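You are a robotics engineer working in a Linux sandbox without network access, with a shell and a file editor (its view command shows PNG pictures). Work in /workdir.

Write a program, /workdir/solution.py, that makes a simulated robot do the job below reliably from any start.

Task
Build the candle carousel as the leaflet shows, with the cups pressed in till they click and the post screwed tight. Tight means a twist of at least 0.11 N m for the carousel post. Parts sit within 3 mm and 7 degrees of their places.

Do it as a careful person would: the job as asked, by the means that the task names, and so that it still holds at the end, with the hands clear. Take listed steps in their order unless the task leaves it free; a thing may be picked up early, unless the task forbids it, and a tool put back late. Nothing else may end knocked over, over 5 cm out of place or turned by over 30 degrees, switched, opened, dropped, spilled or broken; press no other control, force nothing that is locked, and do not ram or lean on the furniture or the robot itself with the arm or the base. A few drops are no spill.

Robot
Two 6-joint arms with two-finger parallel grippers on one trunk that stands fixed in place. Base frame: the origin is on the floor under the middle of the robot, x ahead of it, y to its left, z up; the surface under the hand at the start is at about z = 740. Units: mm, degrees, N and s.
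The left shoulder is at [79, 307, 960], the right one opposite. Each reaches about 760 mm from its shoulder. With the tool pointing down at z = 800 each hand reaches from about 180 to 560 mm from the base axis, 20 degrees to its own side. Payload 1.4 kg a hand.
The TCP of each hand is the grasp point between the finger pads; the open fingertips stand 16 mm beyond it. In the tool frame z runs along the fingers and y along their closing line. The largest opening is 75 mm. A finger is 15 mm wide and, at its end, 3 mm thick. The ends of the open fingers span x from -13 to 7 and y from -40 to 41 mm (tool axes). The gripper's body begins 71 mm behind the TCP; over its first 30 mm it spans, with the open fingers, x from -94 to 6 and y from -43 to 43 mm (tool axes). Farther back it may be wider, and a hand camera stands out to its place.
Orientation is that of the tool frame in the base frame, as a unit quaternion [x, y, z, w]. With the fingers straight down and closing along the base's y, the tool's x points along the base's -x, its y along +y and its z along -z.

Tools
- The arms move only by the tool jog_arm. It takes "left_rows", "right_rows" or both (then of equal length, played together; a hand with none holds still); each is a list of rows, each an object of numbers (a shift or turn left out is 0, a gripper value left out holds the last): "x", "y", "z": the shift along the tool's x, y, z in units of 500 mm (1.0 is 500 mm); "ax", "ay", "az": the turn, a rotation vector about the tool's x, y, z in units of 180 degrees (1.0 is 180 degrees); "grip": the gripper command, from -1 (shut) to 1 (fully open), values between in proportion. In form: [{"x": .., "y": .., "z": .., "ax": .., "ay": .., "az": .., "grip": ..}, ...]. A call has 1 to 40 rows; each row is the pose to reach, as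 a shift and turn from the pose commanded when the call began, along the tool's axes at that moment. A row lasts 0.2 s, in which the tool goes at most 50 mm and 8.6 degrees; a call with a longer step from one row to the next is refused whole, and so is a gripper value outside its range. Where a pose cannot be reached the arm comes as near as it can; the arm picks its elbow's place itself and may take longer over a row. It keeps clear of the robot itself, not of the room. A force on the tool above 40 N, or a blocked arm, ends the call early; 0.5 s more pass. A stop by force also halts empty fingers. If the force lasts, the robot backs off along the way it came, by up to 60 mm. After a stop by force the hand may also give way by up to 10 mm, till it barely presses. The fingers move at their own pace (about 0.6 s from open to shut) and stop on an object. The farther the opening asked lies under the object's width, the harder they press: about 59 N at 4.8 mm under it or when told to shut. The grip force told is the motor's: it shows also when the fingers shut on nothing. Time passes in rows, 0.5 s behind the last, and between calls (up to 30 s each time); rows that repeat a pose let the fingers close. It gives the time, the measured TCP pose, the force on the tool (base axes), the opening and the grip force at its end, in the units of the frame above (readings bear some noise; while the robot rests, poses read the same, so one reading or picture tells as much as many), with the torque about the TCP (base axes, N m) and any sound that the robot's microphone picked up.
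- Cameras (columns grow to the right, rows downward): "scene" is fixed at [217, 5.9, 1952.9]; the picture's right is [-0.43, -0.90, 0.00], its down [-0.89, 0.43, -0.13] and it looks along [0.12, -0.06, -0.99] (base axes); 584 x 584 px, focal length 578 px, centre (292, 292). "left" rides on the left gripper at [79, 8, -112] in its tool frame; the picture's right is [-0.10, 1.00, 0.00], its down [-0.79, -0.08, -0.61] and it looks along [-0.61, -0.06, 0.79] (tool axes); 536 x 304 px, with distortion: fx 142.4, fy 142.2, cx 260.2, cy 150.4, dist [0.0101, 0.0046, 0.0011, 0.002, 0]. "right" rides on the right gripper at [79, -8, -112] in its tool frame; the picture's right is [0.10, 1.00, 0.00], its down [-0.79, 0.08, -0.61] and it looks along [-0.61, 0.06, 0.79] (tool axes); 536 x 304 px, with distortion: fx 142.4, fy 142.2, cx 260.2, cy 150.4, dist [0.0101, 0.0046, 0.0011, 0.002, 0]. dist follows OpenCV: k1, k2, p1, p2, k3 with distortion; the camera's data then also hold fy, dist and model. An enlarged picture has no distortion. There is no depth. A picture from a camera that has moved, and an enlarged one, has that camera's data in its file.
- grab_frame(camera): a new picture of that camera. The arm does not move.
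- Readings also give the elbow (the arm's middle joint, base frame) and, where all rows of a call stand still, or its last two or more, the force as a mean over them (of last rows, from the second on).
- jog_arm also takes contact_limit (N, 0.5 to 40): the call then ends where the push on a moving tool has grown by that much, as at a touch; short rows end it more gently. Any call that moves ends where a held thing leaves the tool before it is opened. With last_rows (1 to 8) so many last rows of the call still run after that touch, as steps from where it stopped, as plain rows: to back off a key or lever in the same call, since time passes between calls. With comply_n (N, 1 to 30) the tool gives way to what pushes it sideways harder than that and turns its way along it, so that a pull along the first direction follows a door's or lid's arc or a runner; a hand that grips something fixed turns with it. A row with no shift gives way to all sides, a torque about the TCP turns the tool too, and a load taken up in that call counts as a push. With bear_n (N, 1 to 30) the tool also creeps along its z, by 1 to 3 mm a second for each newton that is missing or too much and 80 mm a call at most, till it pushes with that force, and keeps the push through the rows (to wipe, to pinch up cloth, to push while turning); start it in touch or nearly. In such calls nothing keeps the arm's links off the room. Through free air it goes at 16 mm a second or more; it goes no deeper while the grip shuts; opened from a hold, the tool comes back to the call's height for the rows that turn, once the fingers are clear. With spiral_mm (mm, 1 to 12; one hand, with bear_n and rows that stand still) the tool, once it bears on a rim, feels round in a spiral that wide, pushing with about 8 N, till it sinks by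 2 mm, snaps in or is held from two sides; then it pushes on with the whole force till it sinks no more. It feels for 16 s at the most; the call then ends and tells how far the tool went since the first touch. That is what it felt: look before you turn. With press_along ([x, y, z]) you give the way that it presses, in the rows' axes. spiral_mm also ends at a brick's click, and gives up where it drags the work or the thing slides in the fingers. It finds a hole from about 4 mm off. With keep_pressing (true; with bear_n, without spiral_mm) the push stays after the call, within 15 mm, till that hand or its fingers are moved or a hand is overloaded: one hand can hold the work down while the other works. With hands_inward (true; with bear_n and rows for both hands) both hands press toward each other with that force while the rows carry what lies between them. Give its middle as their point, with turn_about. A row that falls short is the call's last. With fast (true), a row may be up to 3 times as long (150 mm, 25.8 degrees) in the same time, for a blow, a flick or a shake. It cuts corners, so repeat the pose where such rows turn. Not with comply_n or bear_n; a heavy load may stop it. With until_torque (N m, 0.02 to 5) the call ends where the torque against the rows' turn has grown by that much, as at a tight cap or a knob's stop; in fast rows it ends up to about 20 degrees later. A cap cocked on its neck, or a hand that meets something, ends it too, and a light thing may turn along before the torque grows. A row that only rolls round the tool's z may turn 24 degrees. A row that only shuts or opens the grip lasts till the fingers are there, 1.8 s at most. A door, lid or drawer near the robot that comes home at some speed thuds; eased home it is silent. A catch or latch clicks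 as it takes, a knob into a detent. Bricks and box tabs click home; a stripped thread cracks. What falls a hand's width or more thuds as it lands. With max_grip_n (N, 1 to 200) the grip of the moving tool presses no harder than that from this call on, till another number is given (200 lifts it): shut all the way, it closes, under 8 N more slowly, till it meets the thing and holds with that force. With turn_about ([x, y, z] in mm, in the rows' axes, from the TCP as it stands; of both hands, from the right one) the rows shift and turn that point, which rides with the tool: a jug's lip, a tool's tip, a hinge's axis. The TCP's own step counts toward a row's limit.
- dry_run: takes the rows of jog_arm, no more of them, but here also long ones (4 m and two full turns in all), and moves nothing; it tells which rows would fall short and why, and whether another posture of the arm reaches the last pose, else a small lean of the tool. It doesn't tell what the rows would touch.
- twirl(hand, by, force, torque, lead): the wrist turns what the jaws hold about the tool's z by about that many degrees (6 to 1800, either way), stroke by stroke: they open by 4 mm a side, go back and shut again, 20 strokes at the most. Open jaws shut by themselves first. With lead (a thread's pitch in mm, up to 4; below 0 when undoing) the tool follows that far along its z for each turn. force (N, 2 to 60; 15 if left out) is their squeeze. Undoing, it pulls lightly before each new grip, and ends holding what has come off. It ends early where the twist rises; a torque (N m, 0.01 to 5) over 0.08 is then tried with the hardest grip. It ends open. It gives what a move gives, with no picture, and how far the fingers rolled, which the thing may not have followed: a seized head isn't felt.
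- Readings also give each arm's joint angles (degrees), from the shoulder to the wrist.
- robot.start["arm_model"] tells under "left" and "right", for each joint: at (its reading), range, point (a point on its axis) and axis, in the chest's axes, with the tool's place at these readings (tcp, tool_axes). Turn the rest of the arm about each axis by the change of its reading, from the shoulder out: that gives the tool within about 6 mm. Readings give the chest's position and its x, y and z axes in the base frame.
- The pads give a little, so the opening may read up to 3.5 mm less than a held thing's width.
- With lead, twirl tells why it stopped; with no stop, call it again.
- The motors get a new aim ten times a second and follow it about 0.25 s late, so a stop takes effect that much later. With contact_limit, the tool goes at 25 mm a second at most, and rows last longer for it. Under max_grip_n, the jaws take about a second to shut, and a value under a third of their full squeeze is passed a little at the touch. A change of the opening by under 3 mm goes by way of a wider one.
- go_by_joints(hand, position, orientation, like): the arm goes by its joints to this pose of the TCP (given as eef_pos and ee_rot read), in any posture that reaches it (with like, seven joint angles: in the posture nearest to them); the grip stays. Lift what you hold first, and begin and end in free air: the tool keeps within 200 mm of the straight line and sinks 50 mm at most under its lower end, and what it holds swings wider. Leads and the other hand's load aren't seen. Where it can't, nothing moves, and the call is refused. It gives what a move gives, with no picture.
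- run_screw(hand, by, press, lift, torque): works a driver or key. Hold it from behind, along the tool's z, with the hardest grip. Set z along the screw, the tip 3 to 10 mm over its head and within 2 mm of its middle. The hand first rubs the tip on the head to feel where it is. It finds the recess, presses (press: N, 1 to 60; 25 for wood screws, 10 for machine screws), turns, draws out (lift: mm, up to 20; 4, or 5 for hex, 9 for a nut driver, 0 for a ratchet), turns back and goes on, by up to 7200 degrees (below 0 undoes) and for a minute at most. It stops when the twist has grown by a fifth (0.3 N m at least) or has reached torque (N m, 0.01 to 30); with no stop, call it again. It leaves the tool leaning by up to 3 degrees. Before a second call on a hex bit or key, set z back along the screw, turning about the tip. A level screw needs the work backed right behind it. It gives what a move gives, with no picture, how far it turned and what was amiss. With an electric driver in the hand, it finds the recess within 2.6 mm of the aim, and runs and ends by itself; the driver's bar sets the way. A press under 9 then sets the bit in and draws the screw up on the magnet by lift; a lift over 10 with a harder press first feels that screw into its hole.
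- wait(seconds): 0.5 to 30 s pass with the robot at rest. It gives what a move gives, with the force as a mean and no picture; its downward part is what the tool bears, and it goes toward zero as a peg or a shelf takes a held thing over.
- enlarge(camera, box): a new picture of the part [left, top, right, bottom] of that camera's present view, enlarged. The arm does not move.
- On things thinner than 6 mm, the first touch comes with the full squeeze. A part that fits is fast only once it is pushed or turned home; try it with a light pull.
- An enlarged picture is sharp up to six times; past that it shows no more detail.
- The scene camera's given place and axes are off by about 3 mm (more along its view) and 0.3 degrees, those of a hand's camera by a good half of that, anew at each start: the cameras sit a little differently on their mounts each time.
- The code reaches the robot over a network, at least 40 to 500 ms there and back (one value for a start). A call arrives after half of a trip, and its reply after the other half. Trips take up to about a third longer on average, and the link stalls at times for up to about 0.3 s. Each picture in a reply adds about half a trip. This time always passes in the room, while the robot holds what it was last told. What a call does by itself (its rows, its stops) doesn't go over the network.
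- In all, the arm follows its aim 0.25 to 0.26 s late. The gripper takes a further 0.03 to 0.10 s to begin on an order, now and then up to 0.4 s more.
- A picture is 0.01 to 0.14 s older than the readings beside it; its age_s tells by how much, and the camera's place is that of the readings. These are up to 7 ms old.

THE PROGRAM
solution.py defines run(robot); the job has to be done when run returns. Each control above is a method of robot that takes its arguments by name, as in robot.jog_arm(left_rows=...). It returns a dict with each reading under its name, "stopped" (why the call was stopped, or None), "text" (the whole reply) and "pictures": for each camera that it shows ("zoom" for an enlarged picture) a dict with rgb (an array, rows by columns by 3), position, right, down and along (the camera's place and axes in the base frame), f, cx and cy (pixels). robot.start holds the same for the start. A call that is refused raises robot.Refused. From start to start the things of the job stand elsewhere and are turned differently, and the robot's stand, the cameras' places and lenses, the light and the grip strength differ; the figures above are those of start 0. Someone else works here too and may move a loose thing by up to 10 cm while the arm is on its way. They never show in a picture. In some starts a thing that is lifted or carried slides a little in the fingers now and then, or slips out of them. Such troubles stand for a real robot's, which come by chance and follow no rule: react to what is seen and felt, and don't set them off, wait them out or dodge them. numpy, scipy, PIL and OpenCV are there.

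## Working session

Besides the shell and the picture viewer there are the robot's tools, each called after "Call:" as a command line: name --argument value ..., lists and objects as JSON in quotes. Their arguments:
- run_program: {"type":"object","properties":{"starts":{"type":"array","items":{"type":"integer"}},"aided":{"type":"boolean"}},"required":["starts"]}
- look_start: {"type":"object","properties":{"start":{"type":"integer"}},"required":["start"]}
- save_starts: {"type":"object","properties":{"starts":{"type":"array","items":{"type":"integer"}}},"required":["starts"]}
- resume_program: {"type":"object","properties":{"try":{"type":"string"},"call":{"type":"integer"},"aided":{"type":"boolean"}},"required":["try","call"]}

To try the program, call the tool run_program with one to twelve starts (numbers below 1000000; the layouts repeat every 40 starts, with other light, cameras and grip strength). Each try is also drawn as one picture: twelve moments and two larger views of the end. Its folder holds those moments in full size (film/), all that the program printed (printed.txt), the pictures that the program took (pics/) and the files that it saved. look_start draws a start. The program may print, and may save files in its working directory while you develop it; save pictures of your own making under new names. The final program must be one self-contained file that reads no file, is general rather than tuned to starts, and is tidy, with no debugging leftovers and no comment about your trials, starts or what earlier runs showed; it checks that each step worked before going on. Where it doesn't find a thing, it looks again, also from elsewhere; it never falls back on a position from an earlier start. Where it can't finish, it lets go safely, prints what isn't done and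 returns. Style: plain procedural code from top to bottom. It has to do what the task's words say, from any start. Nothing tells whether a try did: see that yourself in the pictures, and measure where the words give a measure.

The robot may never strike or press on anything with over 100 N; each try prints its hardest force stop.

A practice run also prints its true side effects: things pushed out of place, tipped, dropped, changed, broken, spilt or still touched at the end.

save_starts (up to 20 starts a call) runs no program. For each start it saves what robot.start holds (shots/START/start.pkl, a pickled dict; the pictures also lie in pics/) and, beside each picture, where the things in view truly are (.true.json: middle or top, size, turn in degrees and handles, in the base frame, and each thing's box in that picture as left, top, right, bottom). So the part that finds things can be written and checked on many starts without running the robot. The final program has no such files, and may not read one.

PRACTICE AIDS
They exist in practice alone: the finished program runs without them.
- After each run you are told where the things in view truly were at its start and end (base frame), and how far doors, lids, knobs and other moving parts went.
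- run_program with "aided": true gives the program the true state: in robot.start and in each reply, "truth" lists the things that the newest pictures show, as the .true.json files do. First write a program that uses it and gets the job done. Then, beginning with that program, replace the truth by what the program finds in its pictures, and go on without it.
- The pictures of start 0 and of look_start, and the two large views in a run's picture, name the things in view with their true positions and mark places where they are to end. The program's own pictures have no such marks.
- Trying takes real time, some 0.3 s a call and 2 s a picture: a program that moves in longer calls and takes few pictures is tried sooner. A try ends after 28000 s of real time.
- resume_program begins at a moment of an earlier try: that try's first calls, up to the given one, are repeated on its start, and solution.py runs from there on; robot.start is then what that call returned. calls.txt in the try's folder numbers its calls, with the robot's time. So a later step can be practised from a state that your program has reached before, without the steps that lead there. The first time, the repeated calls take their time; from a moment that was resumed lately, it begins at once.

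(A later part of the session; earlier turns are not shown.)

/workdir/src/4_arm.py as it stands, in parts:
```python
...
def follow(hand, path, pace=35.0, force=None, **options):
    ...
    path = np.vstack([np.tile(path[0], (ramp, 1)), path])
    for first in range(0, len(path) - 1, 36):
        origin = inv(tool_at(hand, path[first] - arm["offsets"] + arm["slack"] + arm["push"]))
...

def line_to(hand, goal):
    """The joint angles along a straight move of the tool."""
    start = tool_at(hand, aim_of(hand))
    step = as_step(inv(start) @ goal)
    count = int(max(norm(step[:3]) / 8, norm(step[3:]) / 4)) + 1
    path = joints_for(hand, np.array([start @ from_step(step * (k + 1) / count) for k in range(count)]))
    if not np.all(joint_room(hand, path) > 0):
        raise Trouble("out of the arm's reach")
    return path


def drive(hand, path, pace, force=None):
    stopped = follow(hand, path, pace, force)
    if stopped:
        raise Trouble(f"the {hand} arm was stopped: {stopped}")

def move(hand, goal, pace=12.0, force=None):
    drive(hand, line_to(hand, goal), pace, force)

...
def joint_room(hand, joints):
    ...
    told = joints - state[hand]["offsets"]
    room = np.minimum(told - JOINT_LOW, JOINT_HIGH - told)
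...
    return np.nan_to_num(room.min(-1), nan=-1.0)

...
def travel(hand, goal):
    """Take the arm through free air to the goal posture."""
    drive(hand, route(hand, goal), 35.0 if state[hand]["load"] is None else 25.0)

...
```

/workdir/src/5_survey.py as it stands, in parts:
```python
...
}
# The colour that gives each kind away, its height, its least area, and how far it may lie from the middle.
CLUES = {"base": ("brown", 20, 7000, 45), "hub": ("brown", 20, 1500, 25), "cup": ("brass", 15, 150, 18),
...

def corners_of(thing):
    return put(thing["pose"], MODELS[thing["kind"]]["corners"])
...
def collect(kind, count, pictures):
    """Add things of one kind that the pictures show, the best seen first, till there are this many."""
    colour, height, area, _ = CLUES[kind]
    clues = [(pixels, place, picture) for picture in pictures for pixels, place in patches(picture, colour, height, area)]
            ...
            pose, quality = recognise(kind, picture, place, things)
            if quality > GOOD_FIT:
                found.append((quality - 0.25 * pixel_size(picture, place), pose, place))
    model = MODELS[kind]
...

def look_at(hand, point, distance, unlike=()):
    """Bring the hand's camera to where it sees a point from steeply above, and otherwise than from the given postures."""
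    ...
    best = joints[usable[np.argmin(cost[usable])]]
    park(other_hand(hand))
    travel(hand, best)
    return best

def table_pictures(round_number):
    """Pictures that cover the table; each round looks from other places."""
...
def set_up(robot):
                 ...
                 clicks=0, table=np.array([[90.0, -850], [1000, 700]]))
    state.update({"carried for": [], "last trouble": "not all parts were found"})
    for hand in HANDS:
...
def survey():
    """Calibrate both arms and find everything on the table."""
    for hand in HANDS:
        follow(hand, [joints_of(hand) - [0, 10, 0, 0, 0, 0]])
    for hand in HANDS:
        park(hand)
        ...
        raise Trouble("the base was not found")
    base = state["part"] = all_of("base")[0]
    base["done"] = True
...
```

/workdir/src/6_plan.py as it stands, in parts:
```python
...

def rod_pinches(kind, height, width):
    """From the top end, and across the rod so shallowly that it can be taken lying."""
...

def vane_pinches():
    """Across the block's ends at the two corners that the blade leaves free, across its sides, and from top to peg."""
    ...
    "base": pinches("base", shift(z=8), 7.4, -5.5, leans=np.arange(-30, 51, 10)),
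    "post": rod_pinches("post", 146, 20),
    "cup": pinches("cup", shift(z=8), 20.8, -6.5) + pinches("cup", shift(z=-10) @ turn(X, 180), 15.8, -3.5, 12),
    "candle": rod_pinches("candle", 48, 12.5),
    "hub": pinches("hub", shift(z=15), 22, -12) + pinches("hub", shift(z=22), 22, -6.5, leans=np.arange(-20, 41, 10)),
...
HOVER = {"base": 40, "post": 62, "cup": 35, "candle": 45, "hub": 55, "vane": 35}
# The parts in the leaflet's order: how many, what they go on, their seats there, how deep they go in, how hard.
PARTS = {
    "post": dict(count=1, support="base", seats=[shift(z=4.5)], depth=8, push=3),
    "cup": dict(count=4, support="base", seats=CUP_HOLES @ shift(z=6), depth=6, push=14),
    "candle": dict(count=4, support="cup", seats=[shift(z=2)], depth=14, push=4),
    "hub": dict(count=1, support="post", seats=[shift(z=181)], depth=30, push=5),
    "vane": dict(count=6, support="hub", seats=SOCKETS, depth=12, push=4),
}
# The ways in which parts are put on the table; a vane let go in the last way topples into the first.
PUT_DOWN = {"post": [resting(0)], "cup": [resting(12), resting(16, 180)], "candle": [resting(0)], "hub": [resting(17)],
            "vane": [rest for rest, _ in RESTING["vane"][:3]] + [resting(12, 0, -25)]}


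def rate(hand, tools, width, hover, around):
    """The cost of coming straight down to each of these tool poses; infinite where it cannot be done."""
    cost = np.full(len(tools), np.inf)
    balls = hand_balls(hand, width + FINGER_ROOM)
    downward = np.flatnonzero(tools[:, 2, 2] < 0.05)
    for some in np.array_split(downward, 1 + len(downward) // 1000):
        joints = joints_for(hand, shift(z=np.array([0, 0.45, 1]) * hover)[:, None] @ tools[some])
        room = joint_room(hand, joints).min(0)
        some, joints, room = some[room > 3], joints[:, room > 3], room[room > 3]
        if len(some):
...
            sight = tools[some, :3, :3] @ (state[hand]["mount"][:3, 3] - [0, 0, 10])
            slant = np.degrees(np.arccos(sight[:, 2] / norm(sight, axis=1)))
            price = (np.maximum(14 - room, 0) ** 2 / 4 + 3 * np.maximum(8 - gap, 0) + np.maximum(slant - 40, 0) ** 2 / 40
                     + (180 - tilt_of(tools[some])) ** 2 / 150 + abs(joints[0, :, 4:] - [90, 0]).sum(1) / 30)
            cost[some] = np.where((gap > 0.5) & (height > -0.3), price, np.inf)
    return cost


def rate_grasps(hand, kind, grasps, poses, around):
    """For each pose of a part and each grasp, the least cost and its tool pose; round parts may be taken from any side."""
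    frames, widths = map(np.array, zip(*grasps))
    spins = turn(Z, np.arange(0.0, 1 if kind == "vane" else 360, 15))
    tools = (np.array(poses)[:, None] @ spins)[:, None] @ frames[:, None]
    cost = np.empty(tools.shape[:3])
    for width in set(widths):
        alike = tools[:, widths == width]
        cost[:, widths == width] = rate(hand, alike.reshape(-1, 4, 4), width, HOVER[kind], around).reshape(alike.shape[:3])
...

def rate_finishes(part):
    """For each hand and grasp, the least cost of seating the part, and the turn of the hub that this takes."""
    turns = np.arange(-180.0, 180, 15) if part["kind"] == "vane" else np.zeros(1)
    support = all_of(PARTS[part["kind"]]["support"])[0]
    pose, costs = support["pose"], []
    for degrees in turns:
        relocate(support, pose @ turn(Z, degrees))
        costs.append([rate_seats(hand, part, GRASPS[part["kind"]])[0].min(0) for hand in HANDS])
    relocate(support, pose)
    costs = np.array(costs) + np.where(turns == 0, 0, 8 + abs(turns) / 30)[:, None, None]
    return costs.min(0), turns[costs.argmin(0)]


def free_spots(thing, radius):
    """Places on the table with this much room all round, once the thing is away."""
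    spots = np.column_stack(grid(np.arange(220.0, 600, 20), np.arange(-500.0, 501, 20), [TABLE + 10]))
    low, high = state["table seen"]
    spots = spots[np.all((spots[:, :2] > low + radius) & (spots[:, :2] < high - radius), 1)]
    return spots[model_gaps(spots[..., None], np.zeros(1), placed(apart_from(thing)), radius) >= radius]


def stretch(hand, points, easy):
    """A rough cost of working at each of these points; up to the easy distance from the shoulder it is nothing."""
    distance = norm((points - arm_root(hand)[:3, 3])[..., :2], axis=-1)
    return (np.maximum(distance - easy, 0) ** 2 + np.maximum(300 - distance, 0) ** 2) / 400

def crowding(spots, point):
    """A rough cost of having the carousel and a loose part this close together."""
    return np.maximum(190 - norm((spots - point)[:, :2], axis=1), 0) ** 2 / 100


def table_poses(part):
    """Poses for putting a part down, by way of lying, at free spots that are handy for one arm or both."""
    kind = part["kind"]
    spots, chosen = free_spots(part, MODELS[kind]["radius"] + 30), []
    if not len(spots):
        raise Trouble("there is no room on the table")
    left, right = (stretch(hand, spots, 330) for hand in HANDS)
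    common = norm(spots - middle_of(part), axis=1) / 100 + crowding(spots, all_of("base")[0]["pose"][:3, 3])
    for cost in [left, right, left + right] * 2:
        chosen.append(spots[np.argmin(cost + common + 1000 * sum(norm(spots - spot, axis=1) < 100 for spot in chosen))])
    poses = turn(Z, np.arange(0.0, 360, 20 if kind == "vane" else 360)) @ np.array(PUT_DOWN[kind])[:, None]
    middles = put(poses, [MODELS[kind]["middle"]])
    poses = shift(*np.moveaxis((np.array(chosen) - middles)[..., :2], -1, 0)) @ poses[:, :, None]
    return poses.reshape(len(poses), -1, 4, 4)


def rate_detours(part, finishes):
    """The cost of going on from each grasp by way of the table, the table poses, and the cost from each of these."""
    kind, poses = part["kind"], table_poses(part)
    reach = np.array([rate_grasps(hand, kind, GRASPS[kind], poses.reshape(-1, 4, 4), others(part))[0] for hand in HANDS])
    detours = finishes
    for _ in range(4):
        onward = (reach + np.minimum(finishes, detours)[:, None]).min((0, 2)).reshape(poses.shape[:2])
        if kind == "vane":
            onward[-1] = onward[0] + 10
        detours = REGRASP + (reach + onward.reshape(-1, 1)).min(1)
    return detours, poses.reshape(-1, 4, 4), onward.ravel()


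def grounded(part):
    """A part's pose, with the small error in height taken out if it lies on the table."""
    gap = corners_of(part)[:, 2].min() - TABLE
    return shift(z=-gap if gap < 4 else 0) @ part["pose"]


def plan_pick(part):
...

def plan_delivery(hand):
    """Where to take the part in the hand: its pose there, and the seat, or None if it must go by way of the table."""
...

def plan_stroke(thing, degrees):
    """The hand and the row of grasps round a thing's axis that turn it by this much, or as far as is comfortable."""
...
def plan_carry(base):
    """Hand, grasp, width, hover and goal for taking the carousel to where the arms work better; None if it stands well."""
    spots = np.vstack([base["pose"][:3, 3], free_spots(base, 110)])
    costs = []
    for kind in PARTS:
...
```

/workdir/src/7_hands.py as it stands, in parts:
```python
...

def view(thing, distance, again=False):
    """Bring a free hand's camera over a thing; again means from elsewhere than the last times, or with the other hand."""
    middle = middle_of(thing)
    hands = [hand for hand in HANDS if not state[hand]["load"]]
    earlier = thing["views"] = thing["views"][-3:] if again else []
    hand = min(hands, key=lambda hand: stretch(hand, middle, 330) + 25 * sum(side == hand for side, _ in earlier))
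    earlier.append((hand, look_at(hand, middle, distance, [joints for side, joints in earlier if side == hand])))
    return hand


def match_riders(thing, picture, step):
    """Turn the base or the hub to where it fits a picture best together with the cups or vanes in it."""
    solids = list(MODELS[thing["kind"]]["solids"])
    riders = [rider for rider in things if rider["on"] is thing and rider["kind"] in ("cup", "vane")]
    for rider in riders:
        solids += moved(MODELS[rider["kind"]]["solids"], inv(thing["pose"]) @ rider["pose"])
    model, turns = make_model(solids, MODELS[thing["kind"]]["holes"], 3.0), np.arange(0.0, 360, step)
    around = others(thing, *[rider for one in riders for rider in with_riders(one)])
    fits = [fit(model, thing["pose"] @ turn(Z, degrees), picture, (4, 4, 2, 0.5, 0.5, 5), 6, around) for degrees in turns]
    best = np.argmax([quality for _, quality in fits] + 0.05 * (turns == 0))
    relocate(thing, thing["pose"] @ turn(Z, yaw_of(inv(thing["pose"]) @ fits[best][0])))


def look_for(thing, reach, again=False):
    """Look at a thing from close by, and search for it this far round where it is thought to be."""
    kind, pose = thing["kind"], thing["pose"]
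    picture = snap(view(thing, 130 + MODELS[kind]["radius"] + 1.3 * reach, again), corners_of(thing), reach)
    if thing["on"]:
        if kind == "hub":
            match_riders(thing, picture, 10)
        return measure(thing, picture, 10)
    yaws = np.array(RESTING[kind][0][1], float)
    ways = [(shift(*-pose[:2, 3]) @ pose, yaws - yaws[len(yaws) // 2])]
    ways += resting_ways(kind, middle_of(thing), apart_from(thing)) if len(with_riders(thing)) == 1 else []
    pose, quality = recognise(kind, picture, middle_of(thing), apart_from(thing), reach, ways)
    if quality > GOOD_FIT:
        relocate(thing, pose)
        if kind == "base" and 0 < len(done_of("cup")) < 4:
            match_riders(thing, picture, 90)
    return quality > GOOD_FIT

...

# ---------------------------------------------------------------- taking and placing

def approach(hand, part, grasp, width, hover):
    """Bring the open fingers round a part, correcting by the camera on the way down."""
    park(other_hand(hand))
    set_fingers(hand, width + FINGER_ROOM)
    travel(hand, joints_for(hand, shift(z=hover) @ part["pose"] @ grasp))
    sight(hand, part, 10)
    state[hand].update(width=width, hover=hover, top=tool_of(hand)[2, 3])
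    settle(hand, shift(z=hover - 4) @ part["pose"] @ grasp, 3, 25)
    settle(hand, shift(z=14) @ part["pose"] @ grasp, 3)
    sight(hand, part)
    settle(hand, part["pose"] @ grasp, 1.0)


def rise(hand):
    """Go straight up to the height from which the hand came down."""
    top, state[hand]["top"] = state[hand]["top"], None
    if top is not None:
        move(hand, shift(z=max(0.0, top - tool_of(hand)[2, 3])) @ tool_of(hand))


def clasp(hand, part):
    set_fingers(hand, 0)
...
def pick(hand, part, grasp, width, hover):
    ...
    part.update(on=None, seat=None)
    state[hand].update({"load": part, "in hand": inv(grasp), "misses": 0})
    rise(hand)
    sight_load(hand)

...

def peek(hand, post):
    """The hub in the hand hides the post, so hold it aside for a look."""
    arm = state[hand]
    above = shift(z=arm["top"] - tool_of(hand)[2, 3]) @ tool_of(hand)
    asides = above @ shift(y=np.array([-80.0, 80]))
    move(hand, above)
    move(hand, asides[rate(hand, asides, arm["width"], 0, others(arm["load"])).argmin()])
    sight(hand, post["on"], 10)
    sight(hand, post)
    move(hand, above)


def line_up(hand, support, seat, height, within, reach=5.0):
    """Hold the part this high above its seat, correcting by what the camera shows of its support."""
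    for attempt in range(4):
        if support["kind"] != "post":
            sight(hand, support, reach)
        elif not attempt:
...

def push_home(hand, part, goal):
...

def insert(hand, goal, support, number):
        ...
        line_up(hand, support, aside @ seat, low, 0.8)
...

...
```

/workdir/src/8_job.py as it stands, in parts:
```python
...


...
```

```bash
cd /workdir; python - <<'E'
from ed import *
# ---- arm
between('4_arm.py','def line_to(','def drive(','''def line_to(hand, goal):
    """The joint angles along a straight move of the tool."""
    start = tool_at(hand, aim_of(hand))
    step = as_step(inv(start) @ goal)
    count = int(max(norm(step[:3]) / 8, norm(step[3:]) / 4)) + 1
    return joints_for(hand, np.array([start @ from_step(step * (k + 1) / count) for k in range(count)]))


def reachable(hand, joints):
    if not np.all(joint_room(hand, joints) > 0):
        raise Trouble(f"the work is out of the {hand} arm's reach")
    return joints


''')
sub('4_arm.py',"    drive(hand, line_to(hand, goal), pace, force)","    drive(hand, reachable(hand, line_to(hand, goal)), pace, force)")
sub('4_arm.py',"    drive(hand, route(hand, goal), 35.0","    drive(hand, route(hand, reachable(hand, goal)), 35.0")
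sub('4_arm.py',"    room = np.minimum(told - JOINT_LOW, JOINT_HIGH - told)\n    room[..., 2] = np.minimum(room[..., 2], 0.55 * (told[..., 2] - 27))\n    return np.nan_to_num(room.min(-1), nan=-1.0)",
"    room = np.minimum(told - JOINT_LOW, JOINT_HIGH - told).min(-1)\n    return np.nan_to_num(np.minimum(room, 0.55 * (told[..., 2] - 27)), nan=-1.0)")
sub('4_arm.py','''    for first in range(0, len(path) - 1, 36):''','''    for first in range(0, len(path) - 1, 36):''')
# ---- survey
between('5_survey.py','# The colour that gives','def corners_of','''# The colour that gives each kind away, its height, its least area, how far it may lie from the middle,
# and how well the model must fit for a find.
CLUES = {"base": ("brown", 20, 7000, 45, 0.5), "hub": ("brown", 20, 1500, 25, 0.55), "cup": ("brass", 15, 150, 18, 0.55),
         "candle": ("red", 8, 150, 25, 0.68), "post": ("wood", 10, 1000, 50, 0.68), "vane": ("steel", 15, 130, 32, 0.7),
         **dict.fromkeys(("full rack", "candle rack", "vane rack"), ("wood", 25, 2500, 90, 0.55))}
GOOD_FIT = 0.5      # enough where a thing is expected


''')
sub('5_survey.py',"colour, height, area, _ = CLUES[kind]","colour, height, area, _, sure = CLUES[kind]")
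sub('5_survey.py',"            if quality > GOOD_FIT:\n                found.append","            if quality > sure:\n                found.append")
between('5_survey.py','def look_at(','def table_pictures','''def viewpoint(hand, point, distance, unlike=()):
    """The cost and posture for seeing a point from steeply above, and otherwise than from the given postures."""
    bearing = np.degrees(np.arctan2(*(point - arm_root(hand)[:3, 3])[1::-1]))
    swing, tilt, off_axis, farther = grid(np.arange(-90, 91, 22.5), np.arange(-40, 69, 6), (10, 17, 24),
                                          (1, 1.1, 1.25, 1.45, 1.7, 2.2, 3))
    tools = pointing(bearing + swing, tilt)
    sight = (tools @ turn(Y, -off_axis))[:, :3, 2]
    tools[:, :3, 3] = point - sight * (distance * farther)[:, None] - put(tools, [state[hand]["mount"][:3, 3]])[:, 0]
    joints = joints_for(hand, tools)
    cost = np.degrees(np.arccos(-sight[:, 2])) + 50 * (farther - 1) + 0.15 * abs(swing) + 0.2 * off_axis
    for posture in unlike:
        cost += 80 * np.exp(-(norm(joints - posture, axis=1) / 70) ** 2)
    usable = np.flatnonzero(joint_room(hand, joints) > 4)
    for some in np.array_split(usable[np.argsort(cost[usable])], 1 + len(usable) // 100) if len(usable) else ():
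        gaps = gaps_at(hand, joints[some], carried_by(hand), apart_from(state[hand]["load"]))
        for k in some[np.all(gaps > [20, 60 if state["floor"] == TABLE else 0], 1)]:
            return cost[k], joints[k]
    return np.inf, np.full(6, np.nan)


def go_to(hand, joints):
    park(other_hand(hand))
    travel(hand, joints)
    return joints


def look_at(hand, point, distance, unlike=()):
    return go_to(hand, viewpoint(hand, point, distance, unlike)[1])


''')
sub('5_survey.py','''    state.update({"carried for": [], "last trouble": "not all parts were found"})''','''    state.update({"carried for": [], "hub turns": 0, "part": None, "last trouble": "not all parts were found"})''')
sub('5_survey.py','''    """Calibrate both arms and find everything on the table."""
    for hand in HANDS:
        follow''','''    """Calibrate both arms and find everything on the table."""
    things.clear()
    for hand in HANDS:
        follow''')
sub('5_survey.py','''base = state["part"] = all_of("base")[0]''','''base = all_of("base")[0]''')
# ---- plan
between('6_plan.py','def rod_pinches(','def vane_pinches','''def rod_pinches(kind, heights, width):
    """From the top end, and across the rod so shallowly that it can be taken lying."""
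    grasps = pinches(kind, shift(z=heights[0]), width, -20)
    for height in heights:
        for pitch, leans in ((90, np.arange(0, 61, 15)), (-90, np.arange(-60, 1, 15))):
            grasps += pinches(kind, shift(z=height) @ turn(Y, pitch), width, 1.8 - width / 2, leans=leans)
    return grasps


''')
sub('6_plan.py','rod_pinches("post", 146, 20)','rod_pinches("post", (146, 90, 35), 20)')
sub('6_plan.py','rod_pinches("candle", 48, 12.5)','rod_pinches("candle", [48], 12.5)')
between('6_plan.py','# The ways in which parts are put','def rate_grasps','''# The ways in which parts are put on the table; a vane let go in the last way topples into the first.
PUT_DOWN = {"post": [resting(0), resting(11.5, 90)], "cup": [resting(12), resting(16, 180)],
            "candle": [resting(0), resting(6.5, 90)], "hub": [resting(17)],
            "vane": [rest for rest, _ in RESTING["vane"][:3]] + [resting(12, 0, -25)]}


def lack(value, wanted):
    return np.maximum(wanted - value, 0)


def rate(hand, tools, width, hover, around):
    """The cost of coming straight down to each of these tool poses; it rises steeply near the limits of what can be done."""
    cost = np.full(len(tools), np.inf)
    balls = hand_balls(hand, width + FINGER_ROOM)
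    height = np.min(tools[:, 2, :3] @ balls[:, :3].T - balls[:, 3], 1) + tools[:, 2, 3] - TABLE
    downward = np.flatnonzero((tools[:, 2, 2] < 0.05) & (height > -1.5))
    for some in np.array_split(downward, 1 + len(downward) // 1000):
        joints = joints_for(hand, shift(z=np.array([0, 0.45, 1]) * hover)[:, None] @ tools[some])
        room = joint_room(hand, joints).min(0)
        some, joints, room = some[room > 1], joints[:, room > 1], room[room > 1]
        if len(some):
            gap, height = gaps_at(hand, joints.reshape(-1, 6), balls, around, far=8).reshape(3, -1, 2).min(0).T
            sight = tools[some, :3, :3] @ (state[hand]["mount"][:3, 3] - [0, 0, 10])
            slant = np.degrees(np.arccos(sight[:, 2] / norm(sight, axis=1)))
            comfort = (lack(room, 14) ** 2 / 4 + 3 * lack(gap, 8) + lack(40, slant) ** 2 / 40
                       + (180 - tilt_of(tools[some])) ** 2 / 150 + abs(joints[0, :, 4:] - [90, 0]).sum(1) / 30)
            risk = 20 * (lack(room, 5) + lack(gap, 0.8) + lack(height, -0.3))
            cost[some] = np.where(np.minimum(gap, height) > -1.5, comfort + risk, np.inf)
    return cost


''')
between('6_plan.py','def rate_finishes(','def stretch(','''def rate_finishes(part):
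    """For each hand and grasp, the least cost of seating the part, and the turn of the hub that this takes."""
    turns = np.arange(-180.0, 180, 15) if part["kind"] == "vane" and state["hub turns"] < 4 else np.zeros(1)
    support = all_of(PARTS[part["kind"]]["support"])[0]
    pose, costs = support["pose"], []
    for degrees in turns:
        relocate(support, pose @ turn(Z, degrees))
        costs.append([rate_seats(hand, part, GRASPS[part["kind"]])[0].min(0) for hand in HANDS])
    relocate(support, pose)
    costs = np.array(costs) + np.where(turns == 0, 0, 8 + abs(turns) / 30)[:, None, None]
    return costs.min(0), turns[costs.argmin(0)]


def table_spots(thing, margin):
    """Places this far within the table's edges, and how much room each has all round once the thing is away."""
    spots = np.column_stack(grid(np.arange(220.0, 600, 20), np.arange(-500.0, 501, 20), [TABLE + 10]))
    low, high = state["table seen"]
    spots = spots[np.all((spots[:, :2] > low + margin) & (spots[:, :2] < high - margin), 1)]
    return spots, model_gaps(spots[..., None], np.zeros(1), placed(apart_from(thing)), 150)


''')
between('6_plan.py','def table_poses(','def grounded(','''def table_poses(part):
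    """Poses for putting a part down at roomy spots that are handy for one arm or both, and which way of lying each is."""
    kind, model = part["kind"], MODELS[part["kind"]]
    spots, room = table_spots(part, model["radius"] + 20)
    left, right = (stretch(hand, spots, 330) for hand in HANDS)
    common = (norm(spots - middle_of(part), axis=1) / 100 + crowding(spots, all_of("base")[0]["pose"][:3, 3])
              + 3 * lack(room, min(model["radius"], 60) + 30))
    chosen, poses, ways = [], [], []
    for cost in [left, right, left + right] * 2:
        chosen.append(spots[np.argmin(cost + common + 1000 * sum(norm(spots - spot, axis=1) < 100 for spot in chosen))])
    for way, rest in enumerate(PUT_DOWN[kind]):
        upright = kind != "vane" and abs(rest[2, 2]) > 0.99
        for pose in turn(Z, np.arange(0.0, 1 if upright else 360, 20 if kind == "vane" else 45)) @ rest:
            poses += [shift(*(spot - put(pose, [model["middle"]])[0])[:2]) @ pose for spot in chosen]
            ways += [way] * len(chosen)
    balls = part_balls(kind, np.eye(4))
    return np.array(poses), np.array(ways), model_gaps(centres_of(np.array(poses), balls), balls[:, 3], placed(others(part)))


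def rate_detours(part, finishes):
    """The cost of going on from each grasp by way of the table, the table poses, and the cost from each of these."""
    kind = part["kind"]
    poses, ways, gaps = table_poses(part)
    reach = np.array([rate_grasps(hand, kind, GRASPS[kind], poses, others(part))[0] for hand in HANDS])
    detours = finishes
    for _ in range(4):
        onward = (reach + np.minimum(finishes, detours)[:, None]).min((0, 2))
        if kind == "vane":
            onward[ways == ways.max()] = onward[ways == 0] + 10
        onward[gaps < 8] = np.inf
        detours = REGRASP + (reach + onward[:, None]).min(1)
    return detours, poses[gaps >= 8], onward[gaps >= 8]


''')
between('6_plan.py','def plan_delivery(','def plan_stroke(','''def plan_put_down(hand, poses, onward):
    """The cost and pose of the best of the table poses for the part in the hand; it may be let go a little above."""
    arm = state[hand]
    lifts = np.array([0.0, 2, 4, 7, 11])
    costs, tools = rate_grasps(hand, arm["load"]["kind"], [(inv(arm["in hand"]), arm["width"])],
                               (shift(z=lifts)[:, None] @ poses).reshape(-1, 4, 4), others(arm["load"]))
    costs = costs[:, 0] + (np.minimum(onward, 1000) + lifts[:, None] ** 2).ravel()
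    return costs.min(), tools[costs.argmin(), 0] @ arm["in hand"]


def plan_delivery(hand):
    """Where to take the part in the hand: its pose there, and the seat, or None if it must go by way of the table."""
    arm = state[hand]
    part = arm["load"]
    costs, tools = rate_seats(hand, part, [(inv(arm["in hand"]), arm["width"])])
    costs = costs[:, 0] + dice.uniform(0, 6 * part["failures"], len(costs)) + 40 * arm["misses"]
    best = costs.argmin()
    log('seat costs', costs.round())  # DEV
    if costs[best] > 70:
        cost, pose = plan_put_down(hand, *rate_detours(part, rate_finishes(part)[0])[1:])
        log('table cost', cost.round(), pose[:3, 3], yaw_of(pose).round(), tilt_of(pose).round())  # DEV
        if cost + REGRASP + 15 < costs[best]:
            return pose, None
    if not np.isfinite(costs[best]):
        raise Trouble(f"no way was found to put the {part['kind']} anywhere")
    return tools[best, 0] @ arm["in hand"], free_seats(part["kind"])[best]


''')
sub('6_plan.py','''    spots = np.vstack([base["pose"][:3, 3], free_spots(base, 110)])
''','''    spots, room = table_spots(base, 110)
    spots = np.vstack([base["pose"][:3, 3], spots[room >= 110]])
''')
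sub('6_plan.py','''    return (np.maximum(distance - easy, 0) ** 2 + np.maximum(300 - distance, 0) ** 2) / 400''','''    return (lack(easy, distance) ** 2 + lack(distance, 300) ** 2) / 400''')
sub('6_plan.py','''    return np.maximum(190 - norm((spots - point)[:, :2], axis=1), 0) ** 2 / 100''','''    return lack(norm((spots - point)[:, :2], axis=1), 190) ** 2 / 100''')
sub('6_plan.py','''    """Poses for putting a part down at roomy spots that are handy for one arm or both, and which way of lying each is."""''','''    """Poses for putting a part down at roomy spots handy for one arm or both; also each one's way of lying and gap."""''')
# ---- hands
between('7_hands.py','def view(','# ---------------------------------------------------------------- taking and placing','''def view(thing, distance, again=False):
    """Bring a free hand's camera over a thing; again means from elsewhere than the last times, or with the other hand."""
    earlier = thing["views"] = thing["views"][-3:] if again else []
    options = []
    for hand in HANDS:
        postures = [joints for side, joints in earlier if side == hand]
        cost, joints = viewpoint(hand, middle_of(thing), distance, postures)
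        cost += stretch(hand, middle_of(thing), 330) / 4 + 10 * len(postures) + 1000 * bool(state[hand]["load"])
        options.append((cost, hand, joints))
    _, hand, joints = min(options, key=lambda option: option[0])
    earlier.append((hand, go_to(hand, joints)))
    return hand


def match_riders(thing, picture):
    """Turn the base or the hub to where it fits a picture best with what it carries; tells whether it shows."""
    rotor = [rider for hub in all_of("hub") if hub is not thing for rider in with_riders(hub)]
    group = [member for member in with_riders(thing) if not any(member is one for one in rotor)]
    solids = [solid for member in group for solid in moved(MODELS[member["kind"]]["solids"], inv(thing["pose"]) @ member["pose"])]
    model, turns = make_model(solids, MODELS[thing["kind"]]["holes"], 3.0), np.arange(0.0, 360, 10)
    fits = [fit(model, thing["pose"] @ turn(Z, degrees), picture, (4, 4, 2, 0.5, 0.5, 5), 6, others(*group))
            for degrees in turns]
    pose, quality = fits[np.argmax([quality for _, quality in fits] + 0.03 * np.cos(np.radians(turns)))]
    log('riders', thing["kind"], 'q %.2f' % quality, 'turn %.0f' % yaw_of(inv(thing["pose"]) @ pose))  # DEV
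    if quality > GOOD_FIT:
        relocate(thing, thing["pose"] @ turn(Z, yaw_of(inv(thing["pose"]) @ pose)))
    return quality > GOOD_FIT


def look_for(thing, reach, again=False):
    """Look at a thing from close by, and search for it this far round where it is thought to be."""
    kind, before = thing["kind"], thing["pose"]
    picture = snap(view(thing, 130 + MODELS[kind]["radius"] + 1.3 * reach, again), corners_of(thing), reach)
    if thing["on"]:
        return (kind != "hub" or match_riders(thing, picture)) and measure(thing, picture, 10)
    yaws = np.array(RESTING[kind][0][1], float)
    ways = [(shift(*-before[:2, 3]) @ before, yaws - yaws[len(yaws) // 2])]
    ways += resting_ways(kind, middle_of(thing), apart_from(thing)) if len(with_riders(thing)) == 1 else []
    pose, quality = recognise(kind, picture, middle_of(thing), apart_from(thing), reach, ways)
    laden = kind == "base" and len(done_of("cup")) > 0
    if quality > CLUES[kind][4] - 0.25 * laden:
        relocate(thing, shift(*pose[:3, 3]) @ turn(Z, yaw_of(pose)) if kind == "base" else pose)
        if not laden or match_riders(thing, picture):
            return True
        relocate(thing, before)
    return False


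def search(thing):
    """Look for a loose thing that is not where it was seen: round about, then all over the table."""
    kind, riders = thing["kind"], with_riders(thing)
    if look_for(thing, 130) and look_for(thing, 20):
        return True
    state["fallen"].add(kind)
    if look_for(thing, 130, True) and look_for(thing, 20):
        return True
    pictures = table_pictures(0)
    things[:] = others(*riders)
    try:
        found = find_all({kind: len(all_of(kind)) + 1}, pictures)
        pose = things.pop()["pose"] if found else thing["pose"]
    finally:
        things.extend(riders)
    relocate(thing, pose)
    return found and (look_for(thing, 20) or look_for(thing, 20, True))


def on_table(part):
    """A part's pose if it had fallen straight down."""
    return shift(z=TABLE - corners_of(part)[:, 2].min()) @ part["pose"]


def come_loose(part):
    """Note that a part is out of its place with all that sat on it, and may lie any way round."""
    for rider in with_riders(part):
        rider.update(on=None, seat=None, done=False, unsure=True)
        state["fallen"].add(rider["kind"])


def strayed(part):
    """Whether a part that does not show in its place is found elsewhere; if so, it is noted there."""
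    state["fallen"].add(part["kind"])
    double = add_thing(part["kind"], on_table(part))
    try:
        found = search(double)
    finally:
        things[:] = others(double)
    if found:
        come_loose(part)
        part["pose"] = double["pose"]
    return found


def inspect(thing):
    """Find a thing's pose anew, searching for it if it has gone."""
    if not look_for(thing, 20):
        if thing["on"]:
            root = root_of(thing)
            if not look_for(root, 20):
                look_for(root, 130, True)
            if not (thing["fast"] or look_for(thing, 20, True) or look_for(thing, 20, True)):
                strayed(thing)
        elif not (look_for(thing, 20, True) or search(thing)):
            raise Trouble(f"a {thing['kind']} was not found")
    thing["unsure"] = False


def check_seat(hand, part):
    """Look whether a part sits in its seat, from where the hand is or else from other places; if not, it is to do again."""
    kind, shown = part["kind"], False
    mark = part if kind == "hub" else part["on"]
    for attempt in range(4):
        if attempt:
            hand = view(part, 190, attempt > 1)
        if measure(mark, snap(hand, corners_of(mark), 13), 10):
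            if mark is part:
                return
            goal = seat_pose(kind, part["on"], part["seat"])
            relocate(part, goal @ turn(Z, yaw_of(inv(goal) @ part["pose"])) if kind != "vane" else goal @ DROOP)
            pose, quality = find(part, snap(hand, corners_of(part)), 8)
            error = inv(goal) @ pose
            log('sits', kind, 'q %.2f' % quality, error[:3, 3], 'tilt %.1f' % tilt_of(error))  # DEV
            if quality > GOOD_FIT and norm(error[:3, 3]) < 3.2 and tilt_of(error) < 8:
                return
            shown |= quality > 0.8
    if shown:
        come_loose(part)
    elif not strayed(part):
        return
    raise Trouble(f"a {kind} does not sit well")


''')
between('7_hands.py','def approach(','def clasp(','''def approach(hand, part, grasp, width, hover):
    """Bring the open fingers round a part, correcting by the camera on the way down."""
    set_fingers(hand, width + FINGER_ROOM)
    go_to(hand, joints_for(hand, shift(z=hover) @ part["pose"] @ grasp))
    sight(hand, part, 10)
    state[hand].update(width=width, hover=hover, top=tool_of(hand)[2, 3])
    settle(hand, shift(z=hover - 4) @ part["pose"] @ grasp, 3, 25)
    settle(hand, shift(z=14) @ part["pose"] @ grasp, 3)
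    sight(hand, part)
    settle(hand, part["pose"] @ grasp, 1.0)


def rise(hand):
    """Go straight up to the height from which the hand came down, or as far as the arm reaches."""
    top, state[hand]["top"] = state[hand]["top"], None
    if top is not None:
        path = line_to(hand, shift(z=max(0.0, top - tool_of(hand)[2, 3])) @ tool_of(hand))
        drive(hand, path[joint_room(hand, path) > 0], 12.0)


''')
sub('7_hands.py','''    state[hand].update({"load": part, "in hand": inv(grasp), "misses": 0})
''','''    state[hand].update({"load": part, "in hand": inv(grasp), "misses": 0})
    state["hub turns"] = 0
''')
sub('7_hands.py','''    park(other_hand(hand))
    travel(hand, joints_for(hand, shift(z=arm["hover"]) @ goal''','''    go_to(hand, joints_for(hand, shift(z=arm["hover"]) @ goal''')
between('7_hands.py','def peek(','def line_up(','''def peek(hand, post):
    """The hub in the hand hides the post, so swing the arm aside for a look, ending with its play on the way back."""
    arm = state[hand]
    move(hand, shift(z=arm["top"] - tool_of(hand)[2, 3]) @ tool_of(hand))
    joints = joints_of(hand)
    swings = np.outer([-1, 1], np.eye(6)[0]) * np.degrees(80 / norm((post["pose"] - arm_root(hand))[:2, 3]))
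    gaps = gaps_at(hand, joints + 1.3 * swings, carried_by(hand), others(arm["load"]))[:, 0]
    swing = swings[np.argmax(put(inv(tool_at(hand, joints + swings)), [middle_of(post)])[:, 0, X] - 20 * lack(gaps, 15))]
    drive(hand, [joints + 1.3 * swing, joints + swing], 20.0)
    try:
        sight(hand, post["on"], 10)
        sight(hand, post)
    finally:
        drive(hand, [joints], 20.0)


''')
between('7_hands.py','def push_home(','def insert(','''def height_over(hand, support, seat, force):
    """How far the pressed part is above its seat; for the post, which must not be let go too early, the camera tells."""
    pose, quality = find(support, snap(hand, corners_of(support))) if support["kind"] == "base" else (None, 0)
    log('height by readings %.1f' % ((load_pose(hand) - support["pose"] @ seat)[2, 3] + ARM_FLEX * force))  # DEV
    if quality > GOOD_FIT:
        return (load_pose(hand) - pose @ seat)[2, 3]
    return (load_pose(hand) - support["pose"] @ seat)[2, 3] + ARM_FLEX * force


def push_home(hand, part, support, seat):
    """Lower the part into its seat and press it; tells whether it went in, as a cup shows by its click.

    The soft arm gives way sideways when it is sent deeper than it can go, so it is aimed anew at the height reached.
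    """
    kind, clicks = part["kind"], state["clicks"]
    goal = support["pose"] @ seat @ inv(state[hand]["in hand"])
    move(hand, goal, 3.0, 0.0)
    for force in PARTS[kind]["push"] * np.array([1, 1.4, 1.8]):
        gap = (tool_of(hand) - goal)[2, 3]
        if gap > 2.5:
            move(hand, shift(z=gap - 1) @ goal, 3.0, 0.0)
        drive(hand, [], 3.0, force)
        part["fast"] = kind == "cup" and state["clicks"] > clicks
        height = np.nan if kind == "cup" else height_over(hand, support, seat, force)
        log('pushed', kind, force, 'gap %.1f height %.1f' % (gap, height), 'clicks', state["clicks"] - clicks, state["reading"][hand + "_contact_force"])  # DEV
        if part["fast"] or -8 < height < PARTS[kind]["within"]:
            return True
    return False


''')
sub('7_hands.py','push_home(hand, part, support["pose"] @ aside @ seat)','push_home(hand, part, support, aside @ seat)')
between('7_hands.py','''    path = joints_for(hand, shift(*(tool_of(hand) - tools[0])''','''    drive(hand, path[1:3]''','''    path = reachable(hand, joints_for(hand, shift(*(tool_of(hand) - tools[0])[:3, 3]) @ tools))
''')
between('7_hands.py','''        path = joints_for(hand, post["pose"] @ grasps)''','''        drive(hand, path[np.argmin''','''        path = reachable(hand, joints_for(hand, post["pose"] @ grasps))
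''')
sub('7_hands.py','''def turn_hub(hub, degrees):
''','''def turn_hub(hub, degrees):
    state["hub turns"] += 1
''')
between('6_plan.py','# The parts in the leaflet','# The ways in which','''# The parts in the leaflet's order: how many, what they go on, their seats there, how deep they go in,
# how hard they are pressed, and how near the seat they must then be.
PARTS = {
    "post": dict(count=1, support="base", seats=[shift(z=4.5)], depth=8, push=3, within=2.5),
    "cup": dict(count=4, support="base", seats=CUP_HOLES @ shift(z=6), depth=6, push=14, within=0),
    "candle": dict(count=4, support="cup", seats=[shift(z=2)], depth=14, push=4, within=5),
    "hub": dict(count=1, support="post", seats=[shift(z=181)], depth=30, push=5, within=5),
    "vane": dict(count=6, support="hub", seats=SOCKETS, depth=12, push=4, within=3),
}
''')
# ---- job
between('8_job.py','''    insert(hand, goal, *seat)''','def is_held','''    insert(hand, goal, *seat)
    if part["done"] and not part["fast"]:
        check_seat(hand, part)


def advance(kind):
    """Do the next thing toward building in the parts of this kind."""
    base, loaded = all_of("base")[0], [hand for hand in HANDS if state[hand]["load"]]
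    inspected = [thing for thing in things if thing["unsure"] and not is_held(thing) and (thing["done"] or not loaded)]
    for thing in inspected:
        inspect(thing)
    if loaded:
        return deliver(loaded[0])
    waiting = [part for part in all_of(kind) if not part["done"]]
    if not free_seats(kind):
        return None
    if not waiting:
        state["fallen"].add(kind)
        if not find_all({kind: len(all_of(kind)) + 1}, table_pictures(0)):
            raise Trouble(f"a {kind} was not found")
        return None
    part = state["part"] = min(waiting, key=lambda part: (part["failures"] // 2, -part["moves"],
                                                          norm(middle_of(part) - middle_of(base))))
    if kind == "post" and part["on"] is base:
        return screw(part)
    if not done_of("hub") and state["carried for"].count(kind) < 2 + part["failures"] // 2:
        state["carried for"].append(kind)
        return carry_carousel()
    if not state["hub turns"] and not any(part is thing for thing in inspected):
        inspect(part)
    hand, grasp, width, degrees = plan_pick(part)
    if degrees:
        return turn_hub(all_of("hub")[0], degrees)
    pick(hand, part, grasp, width, HOVER[kind])
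    return deliver(hand)


''')
sub('8_job.py','''            relocate(part, shift(z=TABLE - corners_of(part)[:, 2].min()) @ part["pose"])''','''            relocate(part, on_table(part))''')
sub('8_job.py','''    except (Trouble, state["robot"].Refused) as trouble:''','''    except (Trouble, state["robot"].Refused) as trouble:''')
sub('8_job.py','''            state["part"]["failures"] += 1
''','''            (state["part"] or all_of("base")[0])["failures"] += 1
''')
sub('8_job.py','''for _ in range(12 + 12 * PARTS[kind]["count"]):''','''for _ in range(16 + 16 * PARTS[kind]["count"]):''')
between('8_job.py','def review(','def run(','''def review():
    """Look the loosely sitting parts over once more; one that is out of place is to do again."""
    hub = all_of("hub")[0]
    inspect(hub)
    for part in done_of("vane") + done_of("candle"):
        check_seat(min(HANDS, key=lambda hand: norm(tool_of(hand)[:3, 3] - middle_of(hub))), part)


def clear_hand(hand):
    """Put down what the hand still holds, and take it out of the way."""
    part = state[hand]["load"]
    if part and part["kind"] == "base":
        set_down(hand, state["carousel goal"])
    elif part:
        poses, _, gaps = table_poses(part)
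        set_down(hand, plan_put_down(hand, poses, 50 * lack(gaps, 8))[1])
    park(hand)


''')
sub('8_job.py','''    if attempt(survey):
        for _ in range(3):''','''    if any(attempt(survey) for _ in range(3)):
        for _ in range(4):''')
E
grep -n "sits_well\|free_spots\|search_table" src/*.py; ./build.sh
```

```text
1945 solution.py
```

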